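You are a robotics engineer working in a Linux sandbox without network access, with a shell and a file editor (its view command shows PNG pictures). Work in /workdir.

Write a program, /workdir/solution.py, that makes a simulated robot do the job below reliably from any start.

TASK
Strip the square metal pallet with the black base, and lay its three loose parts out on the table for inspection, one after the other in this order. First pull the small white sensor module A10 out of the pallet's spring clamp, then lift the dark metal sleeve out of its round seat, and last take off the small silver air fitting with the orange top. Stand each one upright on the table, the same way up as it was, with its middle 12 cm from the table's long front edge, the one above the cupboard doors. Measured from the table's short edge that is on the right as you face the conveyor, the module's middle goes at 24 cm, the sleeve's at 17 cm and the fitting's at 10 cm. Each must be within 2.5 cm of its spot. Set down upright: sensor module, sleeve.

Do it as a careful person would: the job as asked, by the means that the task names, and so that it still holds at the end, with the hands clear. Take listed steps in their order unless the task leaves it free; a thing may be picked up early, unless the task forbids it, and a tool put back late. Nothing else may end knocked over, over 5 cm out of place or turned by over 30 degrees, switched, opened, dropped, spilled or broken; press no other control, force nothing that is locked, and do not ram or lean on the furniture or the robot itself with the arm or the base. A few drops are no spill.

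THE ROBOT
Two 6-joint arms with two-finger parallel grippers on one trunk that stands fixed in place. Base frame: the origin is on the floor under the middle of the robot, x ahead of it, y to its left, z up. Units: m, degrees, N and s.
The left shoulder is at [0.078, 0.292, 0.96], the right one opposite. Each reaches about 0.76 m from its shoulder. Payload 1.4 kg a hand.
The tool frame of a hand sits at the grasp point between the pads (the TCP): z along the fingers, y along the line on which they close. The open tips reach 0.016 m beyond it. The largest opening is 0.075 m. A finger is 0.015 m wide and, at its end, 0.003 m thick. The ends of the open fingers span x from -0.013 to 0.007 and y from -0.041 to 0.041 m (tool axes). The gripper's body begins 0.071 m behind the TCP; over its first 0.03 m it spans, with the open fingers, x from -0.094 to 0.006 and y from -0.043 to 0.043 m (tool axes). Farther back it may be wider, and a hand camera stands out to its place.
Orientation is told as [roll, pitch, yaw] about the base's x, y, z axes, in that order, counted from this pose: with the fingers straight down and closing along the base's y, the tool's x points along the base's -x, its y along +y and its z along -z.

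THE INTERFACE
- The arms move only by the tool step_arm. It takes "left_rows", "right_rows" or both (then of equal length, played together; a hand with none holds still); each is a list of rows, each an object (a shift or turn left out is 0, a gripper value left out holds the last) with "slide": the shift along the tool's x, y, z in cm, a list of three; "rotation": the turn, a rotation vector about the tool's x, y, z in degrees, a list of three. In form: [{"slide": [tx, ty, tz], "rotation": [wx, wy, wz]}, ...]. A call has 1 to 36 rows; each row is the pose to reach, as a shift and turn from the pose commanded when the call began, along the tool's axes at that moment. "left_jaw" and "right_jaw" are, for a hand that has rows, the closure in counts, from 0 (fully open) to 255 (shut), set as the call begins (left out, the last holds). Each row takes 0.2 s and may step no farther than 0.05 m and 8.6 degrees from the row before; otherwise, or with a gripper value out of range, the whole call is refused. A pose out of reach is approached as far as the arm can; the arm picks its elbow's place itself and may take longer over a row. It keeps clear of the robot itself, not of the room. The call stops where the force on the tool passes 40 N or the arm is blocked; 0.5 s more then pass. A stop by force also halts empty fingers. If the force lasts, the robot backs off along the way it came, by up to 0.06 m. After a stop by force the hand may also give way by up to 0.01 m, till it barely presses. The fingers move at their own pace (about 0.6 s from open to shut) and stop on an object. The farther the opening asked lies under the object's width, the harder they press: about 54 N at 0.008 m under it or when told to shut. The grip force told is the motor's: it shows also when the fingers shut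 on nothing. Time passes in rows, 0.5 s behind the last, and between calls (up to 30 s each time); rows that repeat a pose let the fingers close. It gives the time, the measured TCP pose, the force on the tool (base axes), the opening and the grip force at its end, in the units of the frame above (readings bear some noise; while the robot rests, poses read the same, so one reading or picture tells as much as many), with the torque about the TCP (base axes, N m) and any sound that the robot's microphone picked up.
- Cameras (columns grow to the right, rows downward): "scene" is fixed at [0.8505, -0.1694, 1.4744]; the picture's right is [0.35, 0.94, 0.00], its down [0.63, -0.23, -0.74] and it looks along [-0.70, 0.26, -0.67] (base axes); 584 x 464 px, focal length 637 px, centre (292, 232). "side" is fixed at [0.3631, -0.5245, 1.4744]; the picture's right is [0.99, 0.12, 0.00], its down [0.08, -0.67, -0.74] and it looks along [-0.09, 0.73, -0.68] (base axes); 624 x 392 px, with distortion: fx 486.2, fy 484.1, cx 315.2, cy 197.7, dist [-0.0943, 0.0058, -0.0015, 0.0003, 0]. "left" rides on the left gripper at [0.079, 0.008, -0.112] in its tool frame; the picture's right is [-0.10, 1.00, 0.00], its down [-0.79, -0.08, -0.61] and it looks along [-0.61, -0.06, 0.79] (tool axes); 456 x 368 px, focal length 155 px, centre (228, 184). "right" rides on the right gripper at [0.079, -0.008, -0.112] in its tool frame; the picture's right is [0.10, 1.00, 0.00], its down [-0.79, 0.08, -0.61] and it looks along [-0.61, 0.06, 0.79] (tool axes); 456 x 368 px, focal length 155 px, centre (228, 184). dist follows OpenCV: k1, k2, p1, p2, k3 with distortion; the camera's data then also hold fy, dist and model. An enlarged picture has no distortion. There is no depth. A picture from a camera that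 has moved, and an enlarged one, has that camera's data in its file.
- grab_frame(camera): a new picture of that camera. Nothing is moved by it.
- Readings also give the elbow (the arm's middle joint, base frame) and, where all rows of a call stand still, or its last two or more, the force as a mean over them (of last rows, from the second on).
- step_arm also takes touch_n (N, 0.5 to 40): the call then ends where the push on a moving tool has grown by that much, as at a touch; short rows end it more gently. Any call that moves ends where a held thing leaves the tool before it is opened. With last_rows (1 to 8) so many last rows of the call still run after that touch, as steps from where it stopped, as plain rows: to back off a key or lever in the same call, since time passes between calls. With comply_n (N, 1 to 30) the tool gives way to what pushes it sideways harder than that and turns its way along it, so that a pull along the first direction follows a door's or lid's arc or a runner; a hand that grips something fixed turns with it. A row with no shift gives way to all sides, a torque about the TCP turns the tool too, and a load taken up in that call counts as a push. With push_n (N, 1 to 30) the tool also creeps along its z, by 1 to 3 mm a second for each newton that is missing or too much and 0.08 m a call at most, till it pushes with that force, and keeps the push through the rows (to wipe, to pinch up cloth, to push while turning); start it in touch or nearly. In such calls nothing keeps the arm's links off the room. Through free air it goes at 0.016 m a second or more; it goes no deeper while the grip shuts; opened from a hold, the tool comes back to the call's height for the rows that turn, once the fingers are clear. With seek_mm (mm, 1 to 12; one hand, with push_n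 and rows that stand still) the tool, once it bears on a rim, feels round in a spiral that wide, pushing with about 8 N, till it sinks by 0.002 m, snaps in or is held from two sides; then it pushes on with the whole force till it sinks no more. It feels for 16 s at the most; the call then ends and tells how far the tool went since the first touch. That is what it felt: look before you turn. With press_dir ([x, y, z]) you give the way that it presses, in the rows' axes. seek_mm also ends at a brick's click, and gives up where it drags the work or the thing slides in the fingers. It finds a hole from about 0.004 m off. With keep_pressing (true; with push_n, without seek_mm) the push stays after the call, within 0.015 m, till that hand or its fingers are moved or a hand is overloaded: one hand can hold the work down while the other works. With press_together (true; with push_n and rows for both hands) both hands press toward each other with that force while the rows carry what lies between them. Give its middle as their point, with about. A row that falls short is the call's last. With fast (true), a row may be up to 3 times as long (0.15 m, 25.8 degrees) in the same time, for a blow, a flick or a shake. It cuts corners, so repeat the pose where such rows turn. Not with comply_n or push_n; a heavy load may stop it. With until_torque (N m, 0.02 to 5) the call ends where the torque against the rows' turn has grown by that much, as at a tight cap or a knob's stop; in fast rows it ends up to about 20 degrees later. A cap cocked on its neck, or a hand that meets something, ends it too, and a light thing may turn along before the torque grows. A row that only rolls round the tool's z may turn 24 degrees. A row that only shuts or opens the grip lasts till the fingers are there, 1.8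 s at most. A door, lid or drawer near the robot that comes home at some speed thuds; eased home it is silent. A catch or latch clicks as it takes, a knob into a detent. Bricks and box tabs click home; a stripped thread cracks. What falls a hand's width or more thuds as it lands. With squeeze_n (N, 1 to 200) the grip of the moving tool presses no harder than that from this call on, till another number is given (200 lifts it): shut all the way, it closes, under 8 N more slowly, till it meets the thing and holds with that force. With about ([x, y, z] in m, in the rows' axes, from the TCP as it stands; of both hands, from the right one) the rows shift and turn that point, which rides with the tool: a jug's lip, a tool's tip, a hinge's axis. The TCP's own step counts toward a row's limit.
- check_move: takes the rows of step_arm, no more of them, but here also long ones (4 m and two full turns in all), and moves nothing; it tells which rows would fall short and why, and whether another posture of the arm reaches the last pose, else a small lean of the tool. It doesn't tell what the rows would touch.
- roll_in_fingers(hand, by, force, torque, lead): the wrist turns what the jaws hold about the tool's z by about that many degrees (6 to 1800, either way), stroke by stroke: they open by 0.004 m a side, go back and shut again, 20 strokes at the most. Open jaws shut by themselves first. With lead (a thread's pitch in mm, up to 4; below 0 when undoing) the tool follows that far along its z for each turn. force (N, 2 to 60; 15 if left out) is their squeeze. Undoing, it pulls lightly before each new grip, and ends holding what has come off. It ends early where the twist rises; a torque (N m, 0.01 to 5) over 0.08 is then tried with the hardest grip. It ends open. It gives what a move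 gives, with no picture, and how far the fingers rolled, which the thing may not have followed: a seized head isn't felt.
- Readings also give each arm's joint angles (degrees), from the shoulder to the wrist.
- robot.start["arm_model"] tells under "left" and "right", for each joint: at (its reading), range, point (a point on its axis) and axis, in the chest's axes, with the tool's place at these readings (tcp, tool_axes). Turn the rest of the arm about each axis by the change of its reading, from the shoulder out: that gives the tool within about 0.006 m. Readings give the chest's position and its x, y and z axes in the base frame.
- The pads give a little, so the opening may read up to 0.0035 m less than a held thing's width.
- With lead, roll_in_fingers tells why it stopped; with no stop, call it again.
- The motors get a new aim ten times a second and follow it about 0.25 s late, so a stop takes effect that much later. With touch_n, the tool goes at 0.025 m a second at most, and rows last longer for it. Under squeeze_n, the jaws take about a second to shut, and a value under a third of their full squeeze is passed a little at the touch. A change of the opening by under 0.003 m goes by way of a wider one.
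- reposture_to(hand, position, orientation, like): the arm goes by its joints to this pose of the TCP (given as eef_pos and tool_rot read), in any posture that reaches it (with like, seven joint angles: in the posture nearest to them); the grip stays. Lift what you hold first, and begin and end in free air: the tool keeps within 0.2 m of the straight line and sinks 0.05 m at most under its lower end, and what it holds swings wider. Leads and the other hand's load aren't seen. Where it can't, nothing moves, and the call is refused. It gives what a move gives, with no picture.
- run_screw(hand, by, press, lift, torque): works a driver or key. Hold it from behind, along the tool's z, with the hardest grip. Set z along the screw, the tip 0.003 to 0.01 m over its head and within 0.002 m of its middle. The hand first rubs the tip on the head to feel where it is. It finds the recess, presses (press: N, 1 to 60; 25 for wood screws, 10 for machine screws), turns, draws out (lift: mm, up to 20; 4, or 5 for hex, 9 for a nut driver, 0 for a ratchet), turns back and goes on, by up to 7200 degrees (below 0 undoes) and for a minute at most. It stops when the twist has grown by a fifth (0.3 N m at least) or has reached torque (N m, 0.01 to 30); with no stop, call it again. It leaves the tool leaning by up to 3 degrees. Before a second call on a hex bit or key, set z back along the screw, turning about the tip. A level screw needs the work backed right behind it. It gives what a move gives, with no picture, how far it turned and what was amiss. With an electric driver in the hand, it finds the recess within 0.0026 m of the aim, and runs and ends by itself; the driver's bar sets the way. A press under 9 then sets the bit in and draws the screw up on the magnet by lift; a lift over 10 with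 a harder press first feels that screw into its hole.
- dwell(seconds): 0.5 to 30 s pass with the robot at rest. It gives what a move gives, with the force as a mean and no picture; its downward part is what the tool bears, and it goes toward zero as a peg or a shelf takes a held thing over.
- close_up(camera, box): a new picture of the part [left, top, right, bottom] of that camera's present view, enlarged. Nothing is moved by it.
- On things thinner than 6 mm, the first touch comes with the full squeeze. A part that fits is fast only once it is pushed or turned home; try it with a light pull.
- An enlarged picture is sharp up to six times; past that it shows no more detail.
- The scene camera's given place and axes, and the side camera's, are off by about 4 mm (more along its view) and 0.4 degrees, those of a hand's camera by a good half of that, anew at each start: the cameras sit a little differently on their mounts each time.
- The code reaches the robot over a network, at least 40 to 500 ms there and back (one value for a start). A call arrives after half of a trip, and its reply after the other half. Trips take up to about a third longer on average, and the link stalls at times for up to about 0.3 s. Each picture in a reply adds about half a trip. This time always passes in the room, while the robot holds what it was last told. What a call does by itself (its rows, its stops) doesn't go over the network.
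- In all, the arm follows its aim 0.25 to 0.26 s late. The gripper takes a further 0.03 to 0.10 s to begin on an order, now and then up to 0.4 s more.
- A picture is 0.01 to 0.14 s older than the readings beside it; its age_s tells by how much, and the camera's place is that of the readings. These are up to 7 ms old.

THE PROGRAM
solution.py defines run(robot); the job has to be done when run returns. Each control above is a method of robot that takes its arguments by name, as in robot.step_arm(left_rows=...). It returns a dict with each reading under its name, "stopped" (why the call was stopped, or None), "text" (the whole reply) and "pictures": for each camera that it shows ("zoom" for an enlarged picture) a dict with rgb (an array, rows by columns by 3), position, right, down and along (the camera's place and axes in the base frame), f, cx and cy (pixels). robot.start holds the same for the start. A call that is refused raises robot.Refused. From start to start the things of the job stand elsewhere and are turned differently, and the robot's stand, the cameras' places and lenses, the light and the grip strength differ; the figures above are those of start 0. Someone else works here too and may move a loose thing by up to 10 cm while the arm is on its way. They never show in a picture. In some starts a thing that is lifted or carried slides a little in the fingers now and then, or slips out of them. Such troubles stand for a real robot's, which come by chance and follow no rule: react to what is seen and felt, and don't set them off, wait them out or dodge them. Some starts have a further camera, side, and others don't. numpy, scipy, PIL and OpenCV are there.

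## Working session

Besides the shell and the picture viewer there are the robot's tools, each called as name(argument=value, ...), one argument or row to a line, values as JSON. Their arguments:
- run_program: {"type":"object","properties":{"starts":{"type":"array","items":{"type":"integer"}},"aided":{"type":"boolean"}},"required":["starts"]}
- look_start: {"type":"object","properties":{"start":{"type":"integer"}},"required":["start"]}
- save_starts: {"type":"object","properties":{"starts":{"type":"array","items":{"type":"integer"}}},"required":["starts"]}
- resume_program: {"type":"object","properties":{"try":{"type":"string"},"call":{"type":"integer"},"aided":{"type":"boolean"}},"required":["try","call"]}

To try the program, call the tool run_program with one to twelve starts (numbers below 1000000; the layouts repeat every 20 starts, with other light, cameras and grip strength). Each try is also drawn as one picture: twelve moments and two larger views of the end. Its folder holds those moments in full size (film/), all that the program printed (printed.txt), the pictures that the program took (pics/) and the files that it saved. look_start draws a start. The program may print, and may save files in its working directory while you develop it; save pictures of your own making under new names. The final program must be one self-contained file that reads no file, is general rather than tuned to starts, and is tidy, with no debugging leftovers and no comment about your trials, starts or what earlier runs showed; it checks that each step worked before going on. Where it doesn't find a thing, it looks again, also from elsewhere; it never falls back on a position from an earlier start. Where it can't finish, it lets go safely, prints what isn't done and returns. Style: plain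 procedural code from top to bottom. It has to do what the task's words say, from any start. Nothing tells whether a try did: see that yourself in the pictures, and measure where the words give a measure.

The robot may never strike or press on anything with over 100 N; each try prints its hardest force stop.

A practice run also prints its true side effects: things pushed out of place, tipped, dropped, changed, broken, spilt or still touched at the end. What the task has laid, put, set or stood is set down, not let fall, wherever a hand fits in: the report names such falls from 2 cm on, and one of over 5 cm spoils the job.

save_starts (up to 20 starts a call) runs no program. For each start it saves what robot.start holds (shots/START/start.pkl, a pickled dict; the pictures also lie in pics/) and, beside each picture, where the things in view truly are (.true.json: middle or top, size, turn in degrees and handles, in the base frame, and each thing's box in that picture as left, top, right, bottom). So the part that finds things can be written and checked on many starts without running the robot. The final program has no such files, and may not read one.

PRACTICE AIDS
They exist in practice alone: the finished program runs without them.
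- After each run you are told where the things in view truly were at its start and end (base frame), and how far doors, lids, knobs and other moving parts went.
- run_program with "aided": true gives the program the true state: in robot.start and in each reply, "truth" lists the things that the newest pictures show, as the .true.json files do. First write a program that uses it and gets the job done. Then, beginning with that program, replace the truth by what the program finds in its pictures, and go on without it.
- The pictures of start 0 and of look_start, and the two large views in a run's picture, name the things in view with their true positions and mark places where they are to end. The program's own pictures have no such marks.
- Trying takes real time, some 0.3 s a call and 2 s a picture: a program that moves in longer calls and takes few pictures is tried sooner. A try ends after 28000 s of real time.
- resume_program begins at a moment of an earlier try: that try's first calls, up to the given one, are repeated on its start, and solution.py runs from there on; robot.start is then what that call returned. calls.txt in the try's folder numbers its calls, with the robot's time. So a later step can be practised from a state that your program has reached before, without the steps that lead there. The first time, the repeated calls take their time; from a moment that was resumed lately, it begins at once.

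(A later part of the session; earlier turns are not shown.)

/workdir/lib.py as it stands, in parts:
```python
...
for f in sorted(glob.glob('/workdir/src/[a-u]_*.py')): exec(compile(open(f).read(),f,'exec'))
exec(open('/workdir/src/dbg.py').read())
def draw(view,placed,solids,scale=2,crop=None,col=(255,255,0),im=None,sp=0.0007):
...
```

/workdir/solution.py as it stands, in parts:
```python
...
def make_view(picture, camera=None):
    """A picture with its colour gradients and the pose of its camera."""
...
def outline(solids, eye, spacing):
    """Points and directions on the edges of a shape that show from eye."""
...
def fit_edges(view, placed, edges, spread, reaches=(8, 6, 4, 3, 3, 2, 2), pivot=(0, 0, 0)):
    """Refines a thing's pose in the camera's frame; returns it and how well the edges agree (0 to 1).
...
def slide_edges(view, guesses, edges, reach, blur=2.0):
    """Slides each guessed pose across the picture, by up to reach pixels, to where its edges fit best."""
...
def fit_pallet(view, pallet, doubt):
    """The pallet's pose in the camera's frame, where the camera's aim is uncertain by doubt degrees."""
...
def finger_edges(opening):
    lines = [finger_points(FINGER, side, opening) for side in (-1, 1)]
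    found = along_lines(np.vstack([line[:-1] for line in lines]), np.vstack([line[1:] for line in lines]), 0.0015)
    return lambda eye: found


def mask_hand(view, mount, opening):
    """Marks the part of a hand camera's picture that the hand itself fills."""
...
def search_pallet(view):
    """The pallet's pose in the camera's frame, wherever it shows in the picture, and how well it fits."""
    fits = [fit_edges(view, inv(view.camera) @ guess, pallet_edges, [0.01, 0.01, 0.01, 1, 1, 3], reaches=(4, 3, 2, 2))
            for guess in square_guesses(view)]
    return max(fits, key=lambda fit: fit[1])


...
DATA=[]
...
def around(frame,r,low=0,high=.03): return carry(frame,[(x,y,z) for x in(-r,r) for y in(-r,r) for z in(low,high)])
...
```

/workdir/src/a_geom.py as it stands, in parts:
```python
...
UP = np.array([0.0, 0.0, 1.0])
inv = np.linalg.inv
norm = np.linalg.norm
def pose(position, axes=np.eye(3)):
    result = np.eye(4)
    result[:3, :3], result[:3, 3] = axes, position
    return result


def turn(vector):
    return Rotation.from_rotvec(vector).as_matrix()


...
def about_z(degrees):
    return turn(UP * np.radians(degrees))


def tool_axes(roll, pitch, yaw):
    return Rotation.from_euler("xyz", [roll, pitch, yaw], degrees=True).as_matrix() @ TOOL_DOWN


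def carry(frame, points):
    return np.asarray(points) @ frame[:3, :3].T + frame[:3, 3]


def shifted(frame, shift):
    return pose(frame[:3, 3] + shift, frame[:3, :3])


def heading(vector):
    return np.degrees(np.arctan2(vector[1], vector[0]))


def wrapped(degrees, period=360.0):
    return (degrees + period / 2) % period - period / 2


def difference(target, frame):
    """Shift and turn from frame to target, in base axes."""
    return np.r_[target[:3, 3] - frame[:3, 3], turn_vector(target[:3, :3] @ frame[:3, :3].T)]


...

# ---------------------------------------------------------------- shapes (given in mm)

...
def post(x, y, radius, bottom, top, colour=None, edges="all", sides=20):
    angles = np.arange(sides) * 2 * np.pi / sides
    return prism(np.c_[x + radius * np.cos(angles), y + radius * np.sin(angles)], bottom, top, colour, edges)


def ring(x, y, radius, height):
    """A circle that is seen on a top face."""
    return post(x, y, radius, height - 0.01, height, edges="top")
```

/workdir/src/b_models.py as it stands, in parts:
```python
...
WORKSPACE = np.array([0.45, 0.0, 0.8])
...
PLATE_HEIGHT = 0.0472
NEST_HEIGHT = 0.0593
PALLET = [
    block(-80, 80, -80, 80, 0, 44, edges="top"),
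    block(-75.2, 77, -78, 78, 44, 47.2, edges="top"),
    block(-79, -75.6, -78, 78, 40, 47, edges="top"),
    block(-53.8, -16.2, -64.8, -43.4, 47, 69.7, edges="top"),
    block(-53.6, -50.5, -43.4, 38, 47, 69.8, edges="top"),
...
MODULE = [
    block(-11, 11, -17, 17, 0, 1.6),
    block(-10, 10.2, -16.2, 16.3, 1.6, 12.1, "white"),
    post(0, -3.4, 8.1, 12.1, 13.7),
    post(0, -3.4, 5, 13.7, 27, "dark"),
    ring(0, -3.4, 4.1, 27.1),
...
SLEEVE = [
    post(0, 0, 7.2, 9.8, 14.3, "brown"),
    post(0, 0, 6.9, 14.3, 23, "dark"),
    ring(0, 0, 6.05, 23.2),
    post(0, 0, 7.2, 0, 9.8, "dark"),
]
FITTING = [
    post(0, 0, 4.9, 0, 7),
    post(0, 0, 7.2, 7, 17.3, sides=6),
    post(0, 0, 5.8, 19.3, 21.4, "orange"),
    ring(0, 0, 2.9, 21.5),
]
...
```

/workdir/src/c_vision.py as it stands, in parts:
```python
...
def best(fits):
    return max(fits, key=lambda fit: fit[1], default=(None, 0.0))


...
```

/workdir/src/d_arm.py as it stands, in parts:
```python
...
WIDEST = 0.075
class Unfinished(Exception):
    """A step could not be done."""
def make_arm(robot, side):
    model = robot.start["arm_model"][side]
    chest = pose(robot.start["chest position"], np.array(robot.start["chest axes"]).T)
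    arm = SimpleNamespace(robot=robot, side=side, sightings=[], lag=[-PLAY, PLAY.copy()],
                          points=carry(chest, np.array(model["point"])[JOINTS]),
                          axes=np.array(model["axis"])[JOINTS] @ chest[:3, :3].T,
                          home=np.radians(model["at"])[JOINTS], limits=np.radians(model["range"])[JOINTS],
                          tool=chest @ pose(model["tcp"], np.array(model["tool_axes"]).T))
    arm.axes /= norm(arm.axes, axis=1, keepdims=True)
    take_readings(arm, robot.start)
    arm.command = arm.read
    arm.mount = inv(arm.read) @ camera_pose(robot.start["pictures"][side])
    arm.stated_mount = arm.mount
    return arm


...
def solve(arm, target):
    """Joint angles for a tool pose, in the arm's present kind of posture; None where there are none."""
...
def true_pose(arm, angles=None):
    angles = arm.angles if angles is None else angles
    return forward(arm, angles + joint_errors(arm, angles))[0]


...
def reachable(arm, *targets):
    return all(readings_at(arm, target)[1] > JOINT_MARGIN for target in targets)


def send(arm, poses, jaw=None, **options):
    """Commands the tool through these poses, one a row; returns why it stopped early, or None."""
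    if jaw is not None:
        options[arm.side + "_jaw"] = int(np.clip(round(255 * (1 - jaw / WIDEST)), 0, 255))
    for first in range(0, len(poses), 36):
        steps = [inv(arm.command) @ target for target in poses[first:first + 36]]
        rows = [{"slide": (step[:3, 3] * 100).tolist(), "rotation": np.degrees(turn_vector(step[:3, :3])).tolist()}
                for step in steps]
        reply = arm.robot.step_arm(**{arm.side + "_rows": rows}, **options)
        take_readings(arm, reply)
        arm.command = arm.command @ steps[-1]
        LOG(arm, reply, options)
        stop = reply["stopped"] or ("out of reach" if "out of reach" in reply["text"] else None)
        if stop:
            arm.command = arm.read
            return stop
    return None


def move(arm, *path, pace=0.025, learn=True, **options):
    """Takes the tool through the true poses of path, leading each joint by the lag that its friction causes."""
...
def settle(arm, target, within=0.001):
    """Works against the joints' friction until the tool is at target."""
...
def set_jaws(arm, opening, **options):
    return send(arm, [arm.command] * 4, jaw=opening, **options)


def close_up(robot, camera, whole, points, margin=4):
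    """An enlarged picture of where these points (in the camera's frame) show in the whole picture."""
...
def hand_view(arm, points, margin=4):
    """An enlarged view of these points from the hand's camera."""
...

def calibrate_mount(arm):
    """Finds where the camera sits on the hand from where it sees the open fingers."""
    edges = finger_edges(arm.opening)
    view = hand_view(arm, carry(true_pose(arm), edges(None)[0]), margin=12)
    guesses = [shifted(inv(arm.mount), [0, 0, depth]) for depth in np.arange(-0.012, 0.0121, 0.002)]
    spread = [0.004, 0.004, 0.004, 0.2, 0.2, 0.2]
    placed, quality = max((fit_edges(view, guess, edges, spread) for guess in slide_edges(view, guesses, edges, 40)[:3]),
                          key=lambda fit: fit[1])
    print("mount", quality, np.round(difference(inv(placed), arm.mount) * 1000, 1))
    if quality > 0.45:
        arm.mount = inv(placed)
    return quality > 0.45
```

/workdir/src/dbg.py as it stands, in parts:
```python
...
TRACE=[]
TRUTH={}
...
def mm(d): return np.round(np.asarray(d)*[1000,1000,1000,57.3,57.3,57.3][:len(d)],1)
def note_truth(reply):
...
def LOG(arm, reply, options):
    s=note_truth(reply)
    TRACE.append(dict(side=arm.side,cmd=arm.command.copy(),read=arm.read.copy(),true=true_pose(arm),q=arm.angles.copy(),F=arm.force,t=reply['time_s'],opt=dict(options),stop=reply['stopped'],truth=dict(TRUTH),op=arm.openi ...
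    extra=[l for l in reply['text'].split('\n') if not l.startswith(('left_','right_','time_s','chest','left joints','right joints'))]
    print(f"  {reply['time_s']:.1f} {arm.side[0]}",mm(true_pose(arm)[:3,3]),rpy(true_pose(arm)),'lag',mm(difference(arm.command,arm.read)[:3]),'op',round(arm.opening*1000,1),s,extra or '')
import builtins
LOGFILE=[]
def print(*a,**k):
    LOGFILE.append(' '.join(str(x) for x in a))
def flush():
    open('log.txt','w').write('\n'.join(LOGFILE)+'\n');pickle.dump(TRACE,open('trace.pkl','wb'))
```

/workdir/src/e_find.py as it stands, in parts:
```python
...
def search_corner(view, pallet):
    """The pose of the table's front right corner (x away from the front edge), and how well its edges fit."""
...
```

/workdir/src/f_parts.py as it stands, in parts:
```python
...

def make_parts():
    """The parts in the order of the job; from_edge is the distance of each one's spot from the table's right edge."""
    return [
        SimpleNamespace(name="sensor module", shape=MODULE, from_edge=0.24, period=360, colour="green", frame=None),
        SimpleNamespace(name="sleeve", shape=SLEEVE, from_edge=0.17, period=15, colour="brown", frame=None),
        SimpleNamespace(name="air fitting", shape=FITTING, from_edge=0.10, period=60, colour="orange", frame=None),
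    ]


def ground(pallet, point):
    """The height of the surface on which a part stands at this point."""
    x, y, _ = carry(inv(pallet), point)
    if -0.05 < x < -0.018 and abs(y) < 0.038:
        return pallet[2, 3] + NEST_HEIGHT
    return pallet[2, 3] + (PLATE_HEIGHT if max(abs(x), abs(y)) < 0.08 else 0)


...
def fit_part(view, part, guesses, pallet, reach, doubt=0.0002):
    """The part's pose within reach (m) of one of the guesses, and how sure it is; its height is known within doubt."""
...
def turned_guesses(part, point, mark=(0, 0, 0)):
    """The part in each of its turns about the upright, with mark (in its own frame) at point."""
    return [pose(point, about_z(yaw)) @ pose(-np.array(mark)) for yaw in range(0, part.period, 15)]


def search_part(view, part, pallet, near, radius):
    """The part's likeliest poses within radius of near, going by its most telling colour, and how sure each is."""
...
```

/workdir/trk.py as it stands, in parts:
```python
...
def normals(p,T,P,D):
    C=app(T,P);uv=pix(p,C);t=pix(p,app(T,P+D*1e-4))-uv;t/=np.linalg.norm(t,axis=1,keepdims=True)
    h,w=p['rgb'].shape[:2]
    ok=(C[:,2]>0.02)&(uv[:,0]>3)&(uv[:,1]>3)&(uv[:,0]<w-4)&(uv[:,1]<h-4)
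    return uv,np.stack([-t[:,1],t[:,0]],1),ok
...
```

```bash
cd /workdir && python - <<'EOF'
s=open('src/b_models.py').read()
s=s.replace('post(0, 0, 7.2, 9.8, 14.3, "brown")','post(0, 0, 7.35, 9.8, 14.3, "brown")').replace('post(0, 0, 6.9, 14.3, 23, "dark")','post(0, 0, 7.05, 14.3, 23, "dark")').replace('ring(0, 0, 6.05, 23.2)','ring(0, 0, 6.15, 23.2)').replace('post(0, 0, 7.2, 0, 9.8, "dark")','post(0, 0, 7.35, 0, 9.8, "dark")')
s=s.replace('NEST_HEIGHT = 0.0593\n','NEST_HEIGHT = 0.0593\nNEST = np.array([-0.030, -0.004, NEST_HEIGHT])\nSEAT = np.array([0.021, 0.0118, PLATE_HEIGHT])\n')
open('src/b_models.py','w').write(s)

s=open('src/d_arm.py').read()
s=s.replace("        LOG(arm, reply, options)\n","        LOG(arm, reply, options)  # dev\n")
s=s.replace('''    print("mount", quality, np.round(difference(inv(placed), arm.mount) * 1000, 1))\n''','''    note("mount", quality, mm(difference(inv(placed), arm.mount)))  # dev\n''')
s=s.replace('''    placed, quality = max((fit_edges(view, guess, edges, spread) for guess in slide_edges(view, guesses, edges, 40)[:3]),
                          key=lambda fit: fit[1])
''','''    placed, quality = best(fit_edges(view, guess, edges, spread) for guess in slide_edges(view, guesses, edges, 40)[:3])
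''')
s=s.replace('''def calibrate_mount(arm):''','''def look_at(arm, frame, radius, height, margin=4):
    """A view from the hand's camera, with the hand masked, of a box that stands on frame."""
    view = hand_view(arm, box_corners(frame, radius, height), margin)
    mask_hand(view, arm.mount, arm.opening)
    return view


def calibrate_mount(arm):''')
open('src/d_arm.py','w').write(s)

s=open('src/a_geom.py').read()
s=s.replace('''# ---------------------------------------------------------------- shapes''','''def box_corners(frame, radius, height):
    return carry(frame, [(x, y, z) for x in (-radius, radius) for y in (-radius, radius) for z in (0, height)])


# ---------------------------------------------------------------- shapes''')
open('src/a_geom.py','w').write(s)

s=open('src/f_parts.py').read()
i=s.index('def make_parts');j=s.index('def ground')
s=s[:i]+s[j:]
open('src/f_parts.py','w').write(s)
EOF
cat > src/g_job.py <<'EOF'


# ---------------------------------------------------------------- looking about

PARKED = np.array([0.24, 0.41, 1.0])
# Places to look from, counted from the pallet along the base's axes, each with the hand's roll and pitch.
OVER_PALLET = ((0.02, 0.0, 0.15), 0, -12)
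OVER_TABLE = ((-0.12, -0.17, 0.17), -5, -12)
LOOKOUTS = [OVER_PALLET, OVER_TABLE, ((-0.10, 0.05, 0.17), 0, -12), ((-0.04, -0.14, 0.18), 0, -12)]
TRAVEL_HEIGHT = 0.11
SURE = 0.2


def make_parts():
    """The parts in the order of the job.

    from_edge: its spot's distance from the table's right edge. holder: where the pallet keeps it. period: the turn after
    which it looks the same. The fingers come at the turns in sides and lean by pitch; they take it at the height waist,
    where the opening reads within widths.
    """
    return [
        SimpleNamespace(name="sensor module", shape=MODULE, colour="green", from_edge=0.24, holder=NEST, period=360,
                        sides=(0, 180), pitch=-8, waist=0.0114, widths=(0.028, 0.037), opening=0.046),
        SimpleNamespace(name="sleeve", shape=SLEEVE, colour="brown", from_edge=0.17, holder=SEAT, period=15,
                        sides=range(0, 360, 15), pitch=-30, waist=0.014, widths=(0.010, 0.017), opening=0.035),
        SimpleNamespace(name="air fitting", shape=FITTING, colour="orange", from_edge=0.10, holder=None, period=60,
                        sides=range(30, 360, 60), pitch=-35, waist=0.0125, widths=(0.008, 0.016), opening=0.035),
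    ]


def level_pose(frames):
    """The mean of these poses, set level."""
    return pose(np.mean([frame[:3, 3] for frame in frames], 0), about_z(heading(sum(frame[:3, 0] for frame in frames))))


def pallet_from(robot, camera):
    """The pallet's pose as this fixed camera sees it, or None."""
    whole = robot.start["pictures"][camera]
    height, width = whole["rgb"].shape[:2]
    picture = robot.close_up(camera=camera, box=[0, 0, width, height])["pictures"]["zoom"]
    placed, quality = search_pallet(make_view(picture))
    if quality < 0.35:
        note(camera, quality)  # dev
        return None
    view = make_view(close_up(robot, camera, whole, box_corners(placed, 0.08, 0.07), 8))
    placed, quality = fit_pallet(view, placed, 1.5)
    note(camera, quality, mm(difference(view.camera @ placed, true_pallet())))  # dev
    return view.camera @ placed if quality > 0.45 else None


def pallet_from_hand(arm):
    """The pallet's pose as the hand's camera sees it, or None."""
    view = look_at(arm, pose(WORKSPACE), 0.35, 0.05)
    placed, quality = fit_pallet(view, search_pallet(view)[0], 6)
    note("hand", quality, mm(difference(view.camera @ placed, true_pallet())))  # dev
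    return view.camera @ placed if quality > 0.45 else None


def find_pallet(arm):
    """Looks for the pallet with the fixed cameras, moving the arm in case it hides it, and at last with the hand's camera."""
    cameras = [camera for camera in ("scene", "side") if camera in arm.robot.start["pictures"]]
    for place in (PARKED, [0.28, 0.22, 1.05], [0.28, 0.05, 1.05], [0.34, 0.35, 1.05]):
        move(arm, pose(place, tool_axes(0, -8, 0)))
        found = [frame for frame in (pallet_from(arm.robot, camera) for camera in cameras) if frame is not None]
        if found:
            return level_pose(found)
        frame = None if place is PARKED else pallet_from_hand(arm)
        if frame is not None:
            return level_pose([frame])
    raise Unfinished("the pallet was not found")


def sight_pallet(arm, bench, doubt):
    """Learns from a picture of the pallet where the hand truly is; False if the pallet is not where it should be."""
    view = look_at(arm, shifted(bench.pallet, UP * PLATE_HEIGHT), 0.08, 0.025, 4 + doubt)
    placed, quality = fit_pallet(view, inv(view.camera) @ bench.pallet, doubt)
    if 0 < quality < 0.47:
        placed, quality = best([(placed, quality), fit_pallet(view, placed, doubt)])
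    tool = bench.pallet @ inv(placed) @ inv(arm.mount)
    angles = solve(arm, tool)
    note("sight", quality, mm(difference(tool, true_pose(arm, view.angles))))  # dev
    keep("pallet", view, pallet=bench.pallet, placed=placed, q=quality)  # dev
    if quality < 0.44 or angles is None:
        return False
    arm.sightings = [old for old in arm.sightings if norm(old[0] - view.angles) > 0.05] + [(view.angles, angles - view.angles)]
    return True


def travel(arm, bench, target, **options):
    """Takes the tool to target over the top of what stands on the table."""
    height = bench.pallet[2, 3] + TRAVEL_HEIGHT
    path = [shifted(end, UP * (height - end[2, 3])) for end in (true_pose(arm), target) if end[2, 3] < height - 0.005]
    stop = move(arm, *path, target, pace=0.02, **options)
    if stop:
        move(arm, shifted(true_pose(arm), UP * 0.03), learn=False)
        raise Unfinished(f"the arm was stopped on its way ({stop})")


def look_from(arm, bench, lookout):
    """Goes to a lookout and takes the hand's bearings there, finding the pallet anew if it has been moved."""
    offset, roll, pitch = lookout
    for _ in range(2):
        travel(arm, bench, pose(bench.pallet[:3, 3] + offset, tool_axes(roll, pitch, 0)), jaw=WIDEST)
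        if sight_pallet(arm, bench, 4 if arm.sightings else 8) or sight_pallet(arm, bench, 10):
            return True
        bench.pallet = find_pallet(arm)
    return False


def survey_table(arm, bench):
    """Finds the table's front right corner, from which the spots are measured."""
    for lookout in (OVER_TABLE, ((-0.16, -0.21, 0.22), -5, -8), ((-0.14, -0.12, 0.24), -10, -5)):
        if look_from(arm, bench, lookout):
            view = look_at(arm, pose(bench.pallet[:3, 3] + [-0.1, -0.25, 0]), 0.3, 0)
            corner, quality = search_corner(view, bench.pallet)
            note("corner", quality, mm((inv(true_pallet()) @ inv(mine(bench)) @ corner)[:2, 3]))  # dev
            if quality > 0.55:
                bench.corner = level_pose([corner])
                return
    raise Unfinished("the table's corner was not found")


def see_part(arm, bench, part, guesses, reach, doubt=0.0002):
    """Looks for the part within reach of the guesses and notes its pose; False if it is not there."""
    view = look_at(arm, guesses[0], 0.025 + reach, 0.025)
    frame, sureness = fit_part(view, part, guesses, bench.pallet, reach, doubt)
    note_part("see", bench, part, frame, sureness, view)  # dev
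    if sureness > SURE:
        part.frame = frame
    return sureness > SURE


def scan_for(arm, bench, part, near):
    """Searches what the hand's camera sees now, patch by patch, outward from near."""
    camera = true_pose(arm) @ arm.mount
    middle = camera[:3, 3] + [0.11, 0, 0]
    patches = [np.array([middle[0] + x, middle[1] + y, 0]) for x in (-0.08, 0, 0.08) for y in np.arange(-0.16, 0.17, 0.08)]
    for patch in sorted(patches, key=lambda patch: norm((patch - near)[:2])):
        patch[2] = ground(bench.pallet, patch)
        view = look_at(arm, pose(patch), 0.05, 0.02)
        for frame, sureness in search_part(view, part, bench.pallet, patch, 0.08)[:2]:
            if sureness > SURE / 2 and see_part(arm, bench, part, [frame], 0.005):
                return True
    return False


def find_part(arm, bench, part):
    """Finds the part, first where it was last seen or where the pallet keeps it, then all around."""
    guess = part.frame
    if guess is None:
        guess = bench.pallet @ pose(UP * PLATE_HEIGHT if part.holder is None else part.holder)
    near = guess[:3, 3]
    for lookout in sorted(LOOKOUTS, key=lambda lookout: norm((bench.pallet[:3, 3] + lookout[0] - near)[:2])):
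        if look_from(arm, bench, lookout):
            if see_part(arm, bench, part, turned_guesses(part, near), 0.015) or scan_for(arm, bench, part, near):
                return
    raise Unfinished(f"the {part.name} was not found")


# ---------------------------------------------------------------- taking and setting down

PINCH = np.array([-0.002, 0.0, 0.012])  # the place between the pads at which a part is held, in the tool's frame
SQUEEZE = 30
HOVER = 0.045


def clearance(bench, part, tool):
    """The least distance from the opened hand to the table, the pallet and the other parts."""
    points = carry(tool, np.vstack([finger_edges(part.opening)(None)[0], HAND_CORNERS]))
    things = [(bench.pallet, PALLET)]
    things += [(other.frame, other.shape) for other in bench.parts if other is not part and other.frame is not None]
    gaps = [(carry(inv(frame), points) @ solid.normals.T - solid.offsets).max(1).min()
            for frame, shape in things for solid in shape]
    return min(*gaps, points[:, 2].min() - bench.pallet[2, 3])


def handiest(arm, bench, part, choices):
    """Of (tool pose, cost) choices, the cheapest that has room, is in reach and points about away from the shoulder."""
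    rated = []
    for tool, cost in choices:
        room = clearance(bench, part, tool)
        swing = wrapped(heading(tool[:3, 1]) - 90 - heading(tool[:3, 3] - arm.points[0]))
        if room > 0.0005:
            rated.append((tool, cost + (swing / 30) ** 2 + 500 * max(0.004 - room, 0)))
    for tool, _ in sorted(rated, key=lambda choice: choice[1]):
        if reachable(arm, tool, shifted(tool, UP * HOVER), shifted(tool, UP * TRAVEL_HEIGHT)):
            return tool
    return None


def choose_grip(arm, bench, part):
    """The tool's pose in the part's frame for taking it."""
    choices = [(part.frame @ pose(UP * part.waist, tool_axes(0, pitch, side)) @ pose(-PINCH), abs(pitch - part.pitch) / 15)
               for side in part.sides for pitch in (part.pitch, -20, 0)]
    tool = handiest(arm, bench, part, choices)
    if tool is None:
        raise Unfinished(f"the hand has no room to take the {part.name}")
    return inv(part.frame) @ tool


def holds(arm, part):
    return part.widths[0] < arm.opening < part.widths[1]


def withdraw(arm, part):
    """Opens the fingers and lifts them off the part."""
    set_jaws(arm, min(arm.opening + 0.012, WIDEST) if arm.opening > 0.005 else part.opening)
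    move(arm, shifted(true_pose(arm), UP * 0.03), pace=0.008, learn=False)
    arm.loaded = False


def take(arm, bench, part):
    """Grips the part and lifts it clear; returns its pose in the tool's frame, or None if that did not work."""
    grip, planned = choose_grip(arm, bench, part), part.frame
    travel(arm, bench, shifted(planned @ grip, UP * HOVER), jaw=part.opening)
    doubt = 0.0002 if sight_pallet(arm, bench, 3) else 0.005
    for height in (0.022, 0.003):
        if not see_part(arm, bench, part, [part.frame], 0.012, doubt) or norm(difference(part.frame, planned)[:3]) > 0.015:
            return None
        move(arm, shifted(part.frame @ grip, UP * height), pace=0.008 if height > 0.01 else 0.005)
        if settle(arm, shifted(part.frame @ grip, UP * (height if height > 0.01 else 0)), 0.001) > 0.003:
            note("blocked")  # dev
            withdraw(arm, part)
            return None
    set_jaws(arm, 0, squeeze_n=SQUEEZE)
    if not holds(arm, part):
        withdraw(arm, part)
        return None
    arm.loaded, gripped = True, true_pose(arm)
    held = inv(gripped) @ part.frame
    held[1, 3] = 0
    move(arm, shifted(gripped, UP * 0.012), pace=0.004, learn=False)
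    if holds(arm, part):
        move(arm, shifted(gripped, UP * HOVER), pace=0.012)
    arm.loaded = holds(arm, part)
    return held if arm.loaded else None


def see_held(arm, part, held):
    """Where the part now sits in the hand, in case it has slid."""
    view = look_at(arm, true_pose(arm) @ held, 0.03, 0.025)
    middle = carry(held, UP * part.waist)

    def edges(eye):
        return outline(part.shape, eye, 0.001)

    guesses = [inv(arm.mount) @ pose(middle, turn([0, tilt, 0])) @ pose(-middle) @ held for tilt in np.radians(range(-30, 31, 10))]
    placed, quality = best(fit_edges(view, guess, edges, [0.002, 0.002, 0.002, 0.5, 4, 0.5], (4, 3, 3, 2, 2), UP * part.waist)
                           for guess in slide_edges(view, guesses, edges, 60)[:3])
    note_held(arm, part, held, placed, quality, view)  # dev
    return held


def lower_to_touch(arm, depth):
    """Lowers the hand in short steps, by depth at most, until what it holds stands on something."""
    for step in range(int(depth / 0.003)):
        height = arm.read[2, 3]
        stop = send(arm, [shifted(arm.command, -0.003 * UP)])
        if stop or (step > 2 and height - arm.read[2, 3] < 0.0008):
            send(arm, [shifted(arm.command, 0.004 * UP)])
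            return True
    return False


def spot_of(bench, part):
    return carry(bench.corner, [FROM_FRONT, part.from_edge, 0])


def set_down(arm, bench, part, held):
    """Carries the part to its spot and stands it there; False if it was lost on the way."""
    now = heading((true_pose(arm) @ held)[:3, 0])
    stands = [(pose(spot_of(bench, part), about_z(now + yaw)), (yaw / 30) ** 2) for yaw in range(-180, 180, 5)]
    tool = handiest(arm, bench, part, [(stand @ inv(held), cost) for stand, cost in stands])
    if tool is None:
        raise Unfinished(f"the hand cannot reach the {part.name}'s spot")
    stand = tool @ held
    travel(arm, bench, shifted(tool, UP * 0.035))
    if holds(arm, part):
        held = see_held(arm, part, held)
        move(arm, shifted(stand @ inv(held), UP * 0.015), pace=0.01)
    touched = holds(arm, part) and lower_to_touch(arm, 0.045)
    note("touch", mm(difference(true_pose(arm) @ held, stand)))  # dev
    part.frame = stand
    if not holds(arm, part):
        arm.loaded = False
        return False
    if not touched:
        raise Unfinished(f"the {part.name} did not meet the table")
    withdraw(arm, part)
    return True


def on_spot(arm, bench, part, within):
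    """Whether the part is seen standing upright at its spot."""
    guesses = [pose(spot_of(bench, part), about_z(yaw)) for yaw in range(0, part.period, 15)]
    return see_part(arm, bench, part, guesses, 0.025) and norm((part.frame[:3, 3] - spot_of(bench, part))[:2]) < within


def lay_out(arm, bench, part):
    """Brings the part to its spot, trying again until it is seen to stand there."""
    for attempt in range(ATTEMPTS):
        note("==", part.name, attempt)  # dev
        find_part(arm, bench, part)
        held = take(arm, bench, part)
        if held is not None and set_down(arm, bench, part, held):
            survey_table(arm, bench)
            if on_spot(arm, bench, part, 0.018):
                return
    raise Unfinished(f"the {part.name} could not be stood on its spot")


FROM_FRONT = 0.12
ATTEMPTS = 6
HAND_CORNERS = np.array([(x, y, -0.071) for x in (-0.094, -0.045, 0.006) for y in (-0.043, 0, 0.043)]
                        + [(0.1, y, -0.1) for y in (-0.02, 0.03)])


def run(robot):
    arm, idle = make_arm(robot, "left"), make_arm(robot, "right")
    bench = SimpleNamespace(pallet=None, corner=None, parts=make_parts())
    arm.loaded = False
    for part in bench.parts:
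        part.frame, part.done = None, False
    begin(robot, bench)  # dev
    try:
        move(idle, pose(PARKED * [1, -1, 1], tool_axes(0, 0, 0)))
        bench.pallet = find_pallet(arm)
        calibrate_mount(arm)
        look_from(arm, bench, OVER_PALLET)
        survey_table(arm, bench)
        for part in bench.parts:
            lay_out(arm, bench, part)
            part.done = True
        for part in bench.parts:
            part.done = on_spot(arm, bench, part, 0.022)
            if not part.done:
                lay_out(arm, bench, part)
                part.done = True
        print("All three parts stand on their spots.")
    except (Unfinished, robot.Refused) as trouble:
        print(f"Stopped: {trouble}. Not done:", ", ".join(part.name for part in bench.parts if not part.done))
    finally:  # dev
        flush()  # dev
EOF
python - <<'EOF'
s=open('/workdir/src/dbg.py').read()
i=s.index('import builtins')
s=s[:i].replace('    print(f"  {reply','    note(f"  {reply')+'''import builtins
LOGFILE=[];DATA=[];DEV={}
def note(*a):
    LOGFILE.append(' '.join(f'{x:.2f}' if isinstance(x,float) else str(x) for x in a))
def flush():
    open('log.txt','w').write('\\n'.join(LOGFILE)+'\\n');pickle.dump(TRACE,open('trace.pkl','wb'));pickle.dump(DATA,open('data.pkl','wb'))
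def begin(robot,bench):
    np.set_printoptions(suppress=True);note_truth(robot.start);DEV['bench']=bench
def keep(tag,view,**k):
    DATA.append(dict(tag=tag,rgb=view.rgb,f=view.f,cx=view.centre[0]+.5,cy=view.centre[1]+.5,camera=view.camera,free=view.free>0,truth=dict(TRUTH),line=len(LOGFILE),**k))
def true_pallet():
    t=TRUTH.get('workpiece pallet')
    return np.eye(4) if t is None else pose([*t['centre'][:2],.8],about_z(t['yaw']+90))
def mine(bench): return bench.pallet@inv(true_pallet())
TNAME={'sensor module':('sensor module',.0135),'sleeve':('worn lens sleeve',.0115),'air fitting':('air fitting',.0105)}
def part_error(bench,part,frame):
    n,h=TNAME[part.name];t=TRUTH.get(n)
    if t is None or frame is None: return ''
    return f"err {mm(carry(frame,[0,0,h])-carry(mine(bench),t['centre']))} tilt {np.degrees(np.arccos(np.clip(frame[2,2],-1,1))):.0f}/{t.get('tilt')}"
def note_part(tag,bench,part,frame,q,view):
    note(tag,part.name,float(q),part_error(bench,part,frame));keep(tag,view,part=part.name,frame=frame,q=q,pallet=bench.pallet,mine=mine(bench))
def note_held(arm,part,held,placed,q,view):
    if placed is None: return note('held none')
    note('held',part.name,float(q),'change',mm(difference(arm.mount@placed,held)),part_error(DEV['bench'],part,true_pose(arm)@arm.mount@placed))
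    keep('held',view,part=part.name,held=held,mount=arm.mount,placed=placed,q=q,tool=true_pose(arm))
'''
open('/workdir/src/dbg.py','w').write(s)
EOF
cat > build.py <<'EOF'
import sys,glob,re
s=''.join(open(f).read() for f in sorted(glob.glob('/workdir/src/[a-u]_*.py')))
if len(sys.argv)>1 and sys.argv[1]=='final':
    s=''.join(l for l in s.splitlines(True) if not l.rstrip().endswith('# dev'))
else:
    s+=open('/workdir/src/dbg.py').read()
    for f in sys.argv[1:]: s+='\n'+open(f).read()
compile(s,'solution.py','exec');open('/workdir/solution.py','w').write(s);print(len(s.splitlines()),'lines')
EOF
python build.py
```

```text
1060 lines
```

run_program(
  starts=[6,19],
  aided=true,
)

```text
start 6: the program ran to its end; ended at 163 s after 109 calls; force stops 0; side effects: none; picture: runs/008_start6/film.png
truly, at the start (base frame, m): sensor module middle [0.43, 0.146, 0.872], turned -90.0 degrees; machine table front strip top [0.418, 0.9, 0.8], turned -90.0 degrees; worn lens sleeve middle [0.481, 0.162, 0.858], turned -90.0 degrees; air fitting middle [0.51, 0.2, 0.857], turned -90.0 degrees; nest jaw middle [0.44, 0.115, 0.852], slid to 0.0004 (shut 0.0, open 0.006); workpiece pallet middle [0.46, 0.15, 0.835], turned -90.0 degrees; start button middle [0.592, -0.075, 0.853], slid to -0.0 (shut 0.0, open 0.003); emergency stop button middle [0.61, 0.328, 0.881], slid to 0.0 (shut 0.0, open 0.007); timer dial middle [0.594, 0.02, 0.859], turned to -60.0 degrees (shut -60.0, open 60.0); feed button middle [0.594, 0.395, 0.855], slid to -0.0 (shut 0.0, open 0.003); green pass box middle [0.63, 0.225, 0.817], turned -88.0 degrees; red reject box middle [0.634, 0.125, 0.817], turned -93.0 degrees; return button middle [0.594, 0.448, 0.855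], slid to -0.0 (shut 0.0, open 0.003); curing box middle [0.665, -0.025, 0.828], turned -90.0 degrees; curing box lid middle [0.699, -0.025, 0.884], turned to -0.0 degrees (shut 0.0, open 105.0); main switch middle [0.7, 0.328, 0.862], turned to 90.0 degrees (shut 0.0, open 90.0)
truly, at the end (base frame, m): sensor module middle [0.409, 0.016, 0.814], turned -110.0 degrees; machine table front strip top [0.418, 0.9, 0.8], turned -90.0 degrees; worn lens sleeve middle [0.411, -0.054, 0.811], turned -105.0 degrees; air fitting middle [0.412, -0.122, 0.81], turned -101.0 degrees; nest jaw middle [0.44, 0.115, 0.852], slid to -0.0 (shut 0.0, open 0.006); workpiece pallet middle [0.46, 0.15, 0.835], turned -90.0 degrees; timer dial middle [0.594, 0.02, 0.859], turned to -60.0 degrees (shut -60.0, open 60.0); start button middle [0.592, -0.075, 0.853], slid to -0.0 (shut 0.0, open 0.003); curing box middle [0.665, -0.025, 0.828], turned -90.0 degrees; red reject box middle [0.634, 0.125, 0.817], turned -93.0 degrees; curing box lid middle [0.699, -0.025, 0.884], turned to -0.0 degrees (shut 0.0, open 105.0); green pass box middle [0.63, 0.225, 0.817], turned -88.0 degrees; curing box cord middle [0.721, -0.152, 0.823]
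truly, parts that move: nest jaw slides from 0 (shut) to 6 (open) mm: 0.4 at the start, -0 to 0.6 on the way, -0 at the end; start button slides from 0 (shut) to 3 (open) mm: -0 at the start, -0 to -0 on the way, -0 at the end; emergency stop button slides from 0 (shut) to 7 (open) mm: 0 at the start, 0 to 0 on the way, 0 at the end; timer dial turns from -60 (shut) to 60 (open) degrees: -60 at the start, -60 to -60 on the way, -60 at the end; feed button slides from 0 (shut) to 3 (open) mm: -0 at the start, -0 to -0 on the way, -0 at the end; return button slides from 0 (shut) to 3 (open) mm: -0 at the start, -0 to -0 on the way, -0 at the end; curing box lid turns from 0 (shut) to 105 (open) degrees: -0 at the start, -0 to -0 on the way, -0 at the end; main switch turns from 0 (shut) to 90 (open) degrees: 90 at the start, 90 to 90 on the way, 90 at the end
All three parts stand on their spots.

start 19: the program ran to its end; ended at 157 s after 110 calls; force stops 0; side effects: none; picture: runs/008_start19/film.png
truly, at the start (base frame, m): sensor module middle [0.38, 0.096, 0.872], turned -90.0 degrees; machine table front strip top [0.368, 0.85, 0.8], turned -90.0 degrees; worn lens sleeve middle [0.431, 0.112, 0.858], turned -90.0 degrees; air fitting middle [0.46, 0.15, 0.857], turned -90.0 degrees; nest jaw middle [0.39, 0.065, 0.852], slid to 0.0004 (shut 0.0, open 0.006); start button middle [0.542, -0.125, 0.853], slid to -0.0 (shut 0.0, open 0.003); timer dial middle [0.544, -0.03, 0.859], turned to -60.0 degrees (shut -60.0, open 60.0); workpiece pallet middle [0.41, 0.1, 0.835], turned -90.0 degrees; return button middle [0.544, 0.398, 0.855], slid to -0.0 (shut 0.0, open 0.003); store button middle [0.542, 0.528, 0.843], slid to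 -0.0 (shut 0.0, open 0.003); feed button middle [0.544, 0.345, 0.855], slid to -0.0 (shut 0.0, open 0.003); nest switch middle [0.595, 0.4, 0.861], turned to 0.0 degrees (shut 0.0, open 90.0); curing box middle [0.615, -0.075, 0.828], turned -90.0 degrees; emergency stop button middle [0.56, 0.278, 0.881], slid to 0.0 (shut 0.0, open 0.007); curing box lid middle [0.649, -0.075, 0.884], turned to -0.0 degrees (shut 0.0, open 105.0); red reject box middle [0.584, 0.075, 0.817], turned -93.0 degrees
truly, at the end (base frame, m): sensor module middle [0.363, -0.029, 0.814], turned -115.0 degrees; machine table front strip top [0.368, 0.85, 0.8], turned -90.0 degrees; worn lens sleeve middle [0.364, -0.099, 0.811], turned -110.0 degrees; air fitting middle [0.365, -0.172, 0.81], turned -106.0 degrees; nest jaw middle [0.39, 0.065, 0.852], slid to -0.0 (shut 0.0, open 0.006); workpiece pallet middle [0.41, 0.1, 0.835], turned -90.0 degrees; timer dial middle [0.544, -0.03, 0.859], turned to -60.0 degrees (shut -60.0, open 60.0); start button middle [0.542, -0.125, 0.853], slid to -0.0 (shut 0.0, open 0.003); curing box middle [0.615, -0.075, 0.828], turned -90.0 degrees; red reject box middle [0.584, 0.075, 0.817], turned -93.0 degrees; curing box lid middle [0.649, -0.075, 0.884], turned to -0.0 degrees (shut 0.0, open 105.0); green pass box middle [0.58, 0.175, 0.817], turned -88.0 degrees; curing box cord middle [0.671, -0.202, 0.823]
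truly, parts that move: nest jaw slides from 0 (shut) to 6 (open) mm: 0.4 at the start, -0 to 0.6 on the way, -0 at the end; start button slides from 0 (shut) to 3 (open) mm: -0 at the start, -0 to -0 on the way, -0 at the end; timer dial turns from -60 (shut) to 60 (open) degrees: -60 at the start, -60 to -60 on the way, -60 at the end; return button slides from 0 (shut) to 3 (open) mm: -0 at the start, -0 to -0 on the way, -0 at the end; store button slides from 0 (shut) to 3 (open) mm: -0 at the start, -0 to -0 on the way, -0 at the end; feed button slides from 0 (shut) to 3 (open) mm: -0 at the start, -0 to -0 on the way, -0 at the end; nest switch turns from 0 (shut) to 90 (open) degrees: 0 at the start, 0 to 0 on the way, 0 at the end; emergency stop button slides from 0 (shut) to 7 (open) mm: 0 at the start, 0 to 0 on the way, 0 at the end
All three parts stand on their spots.
```

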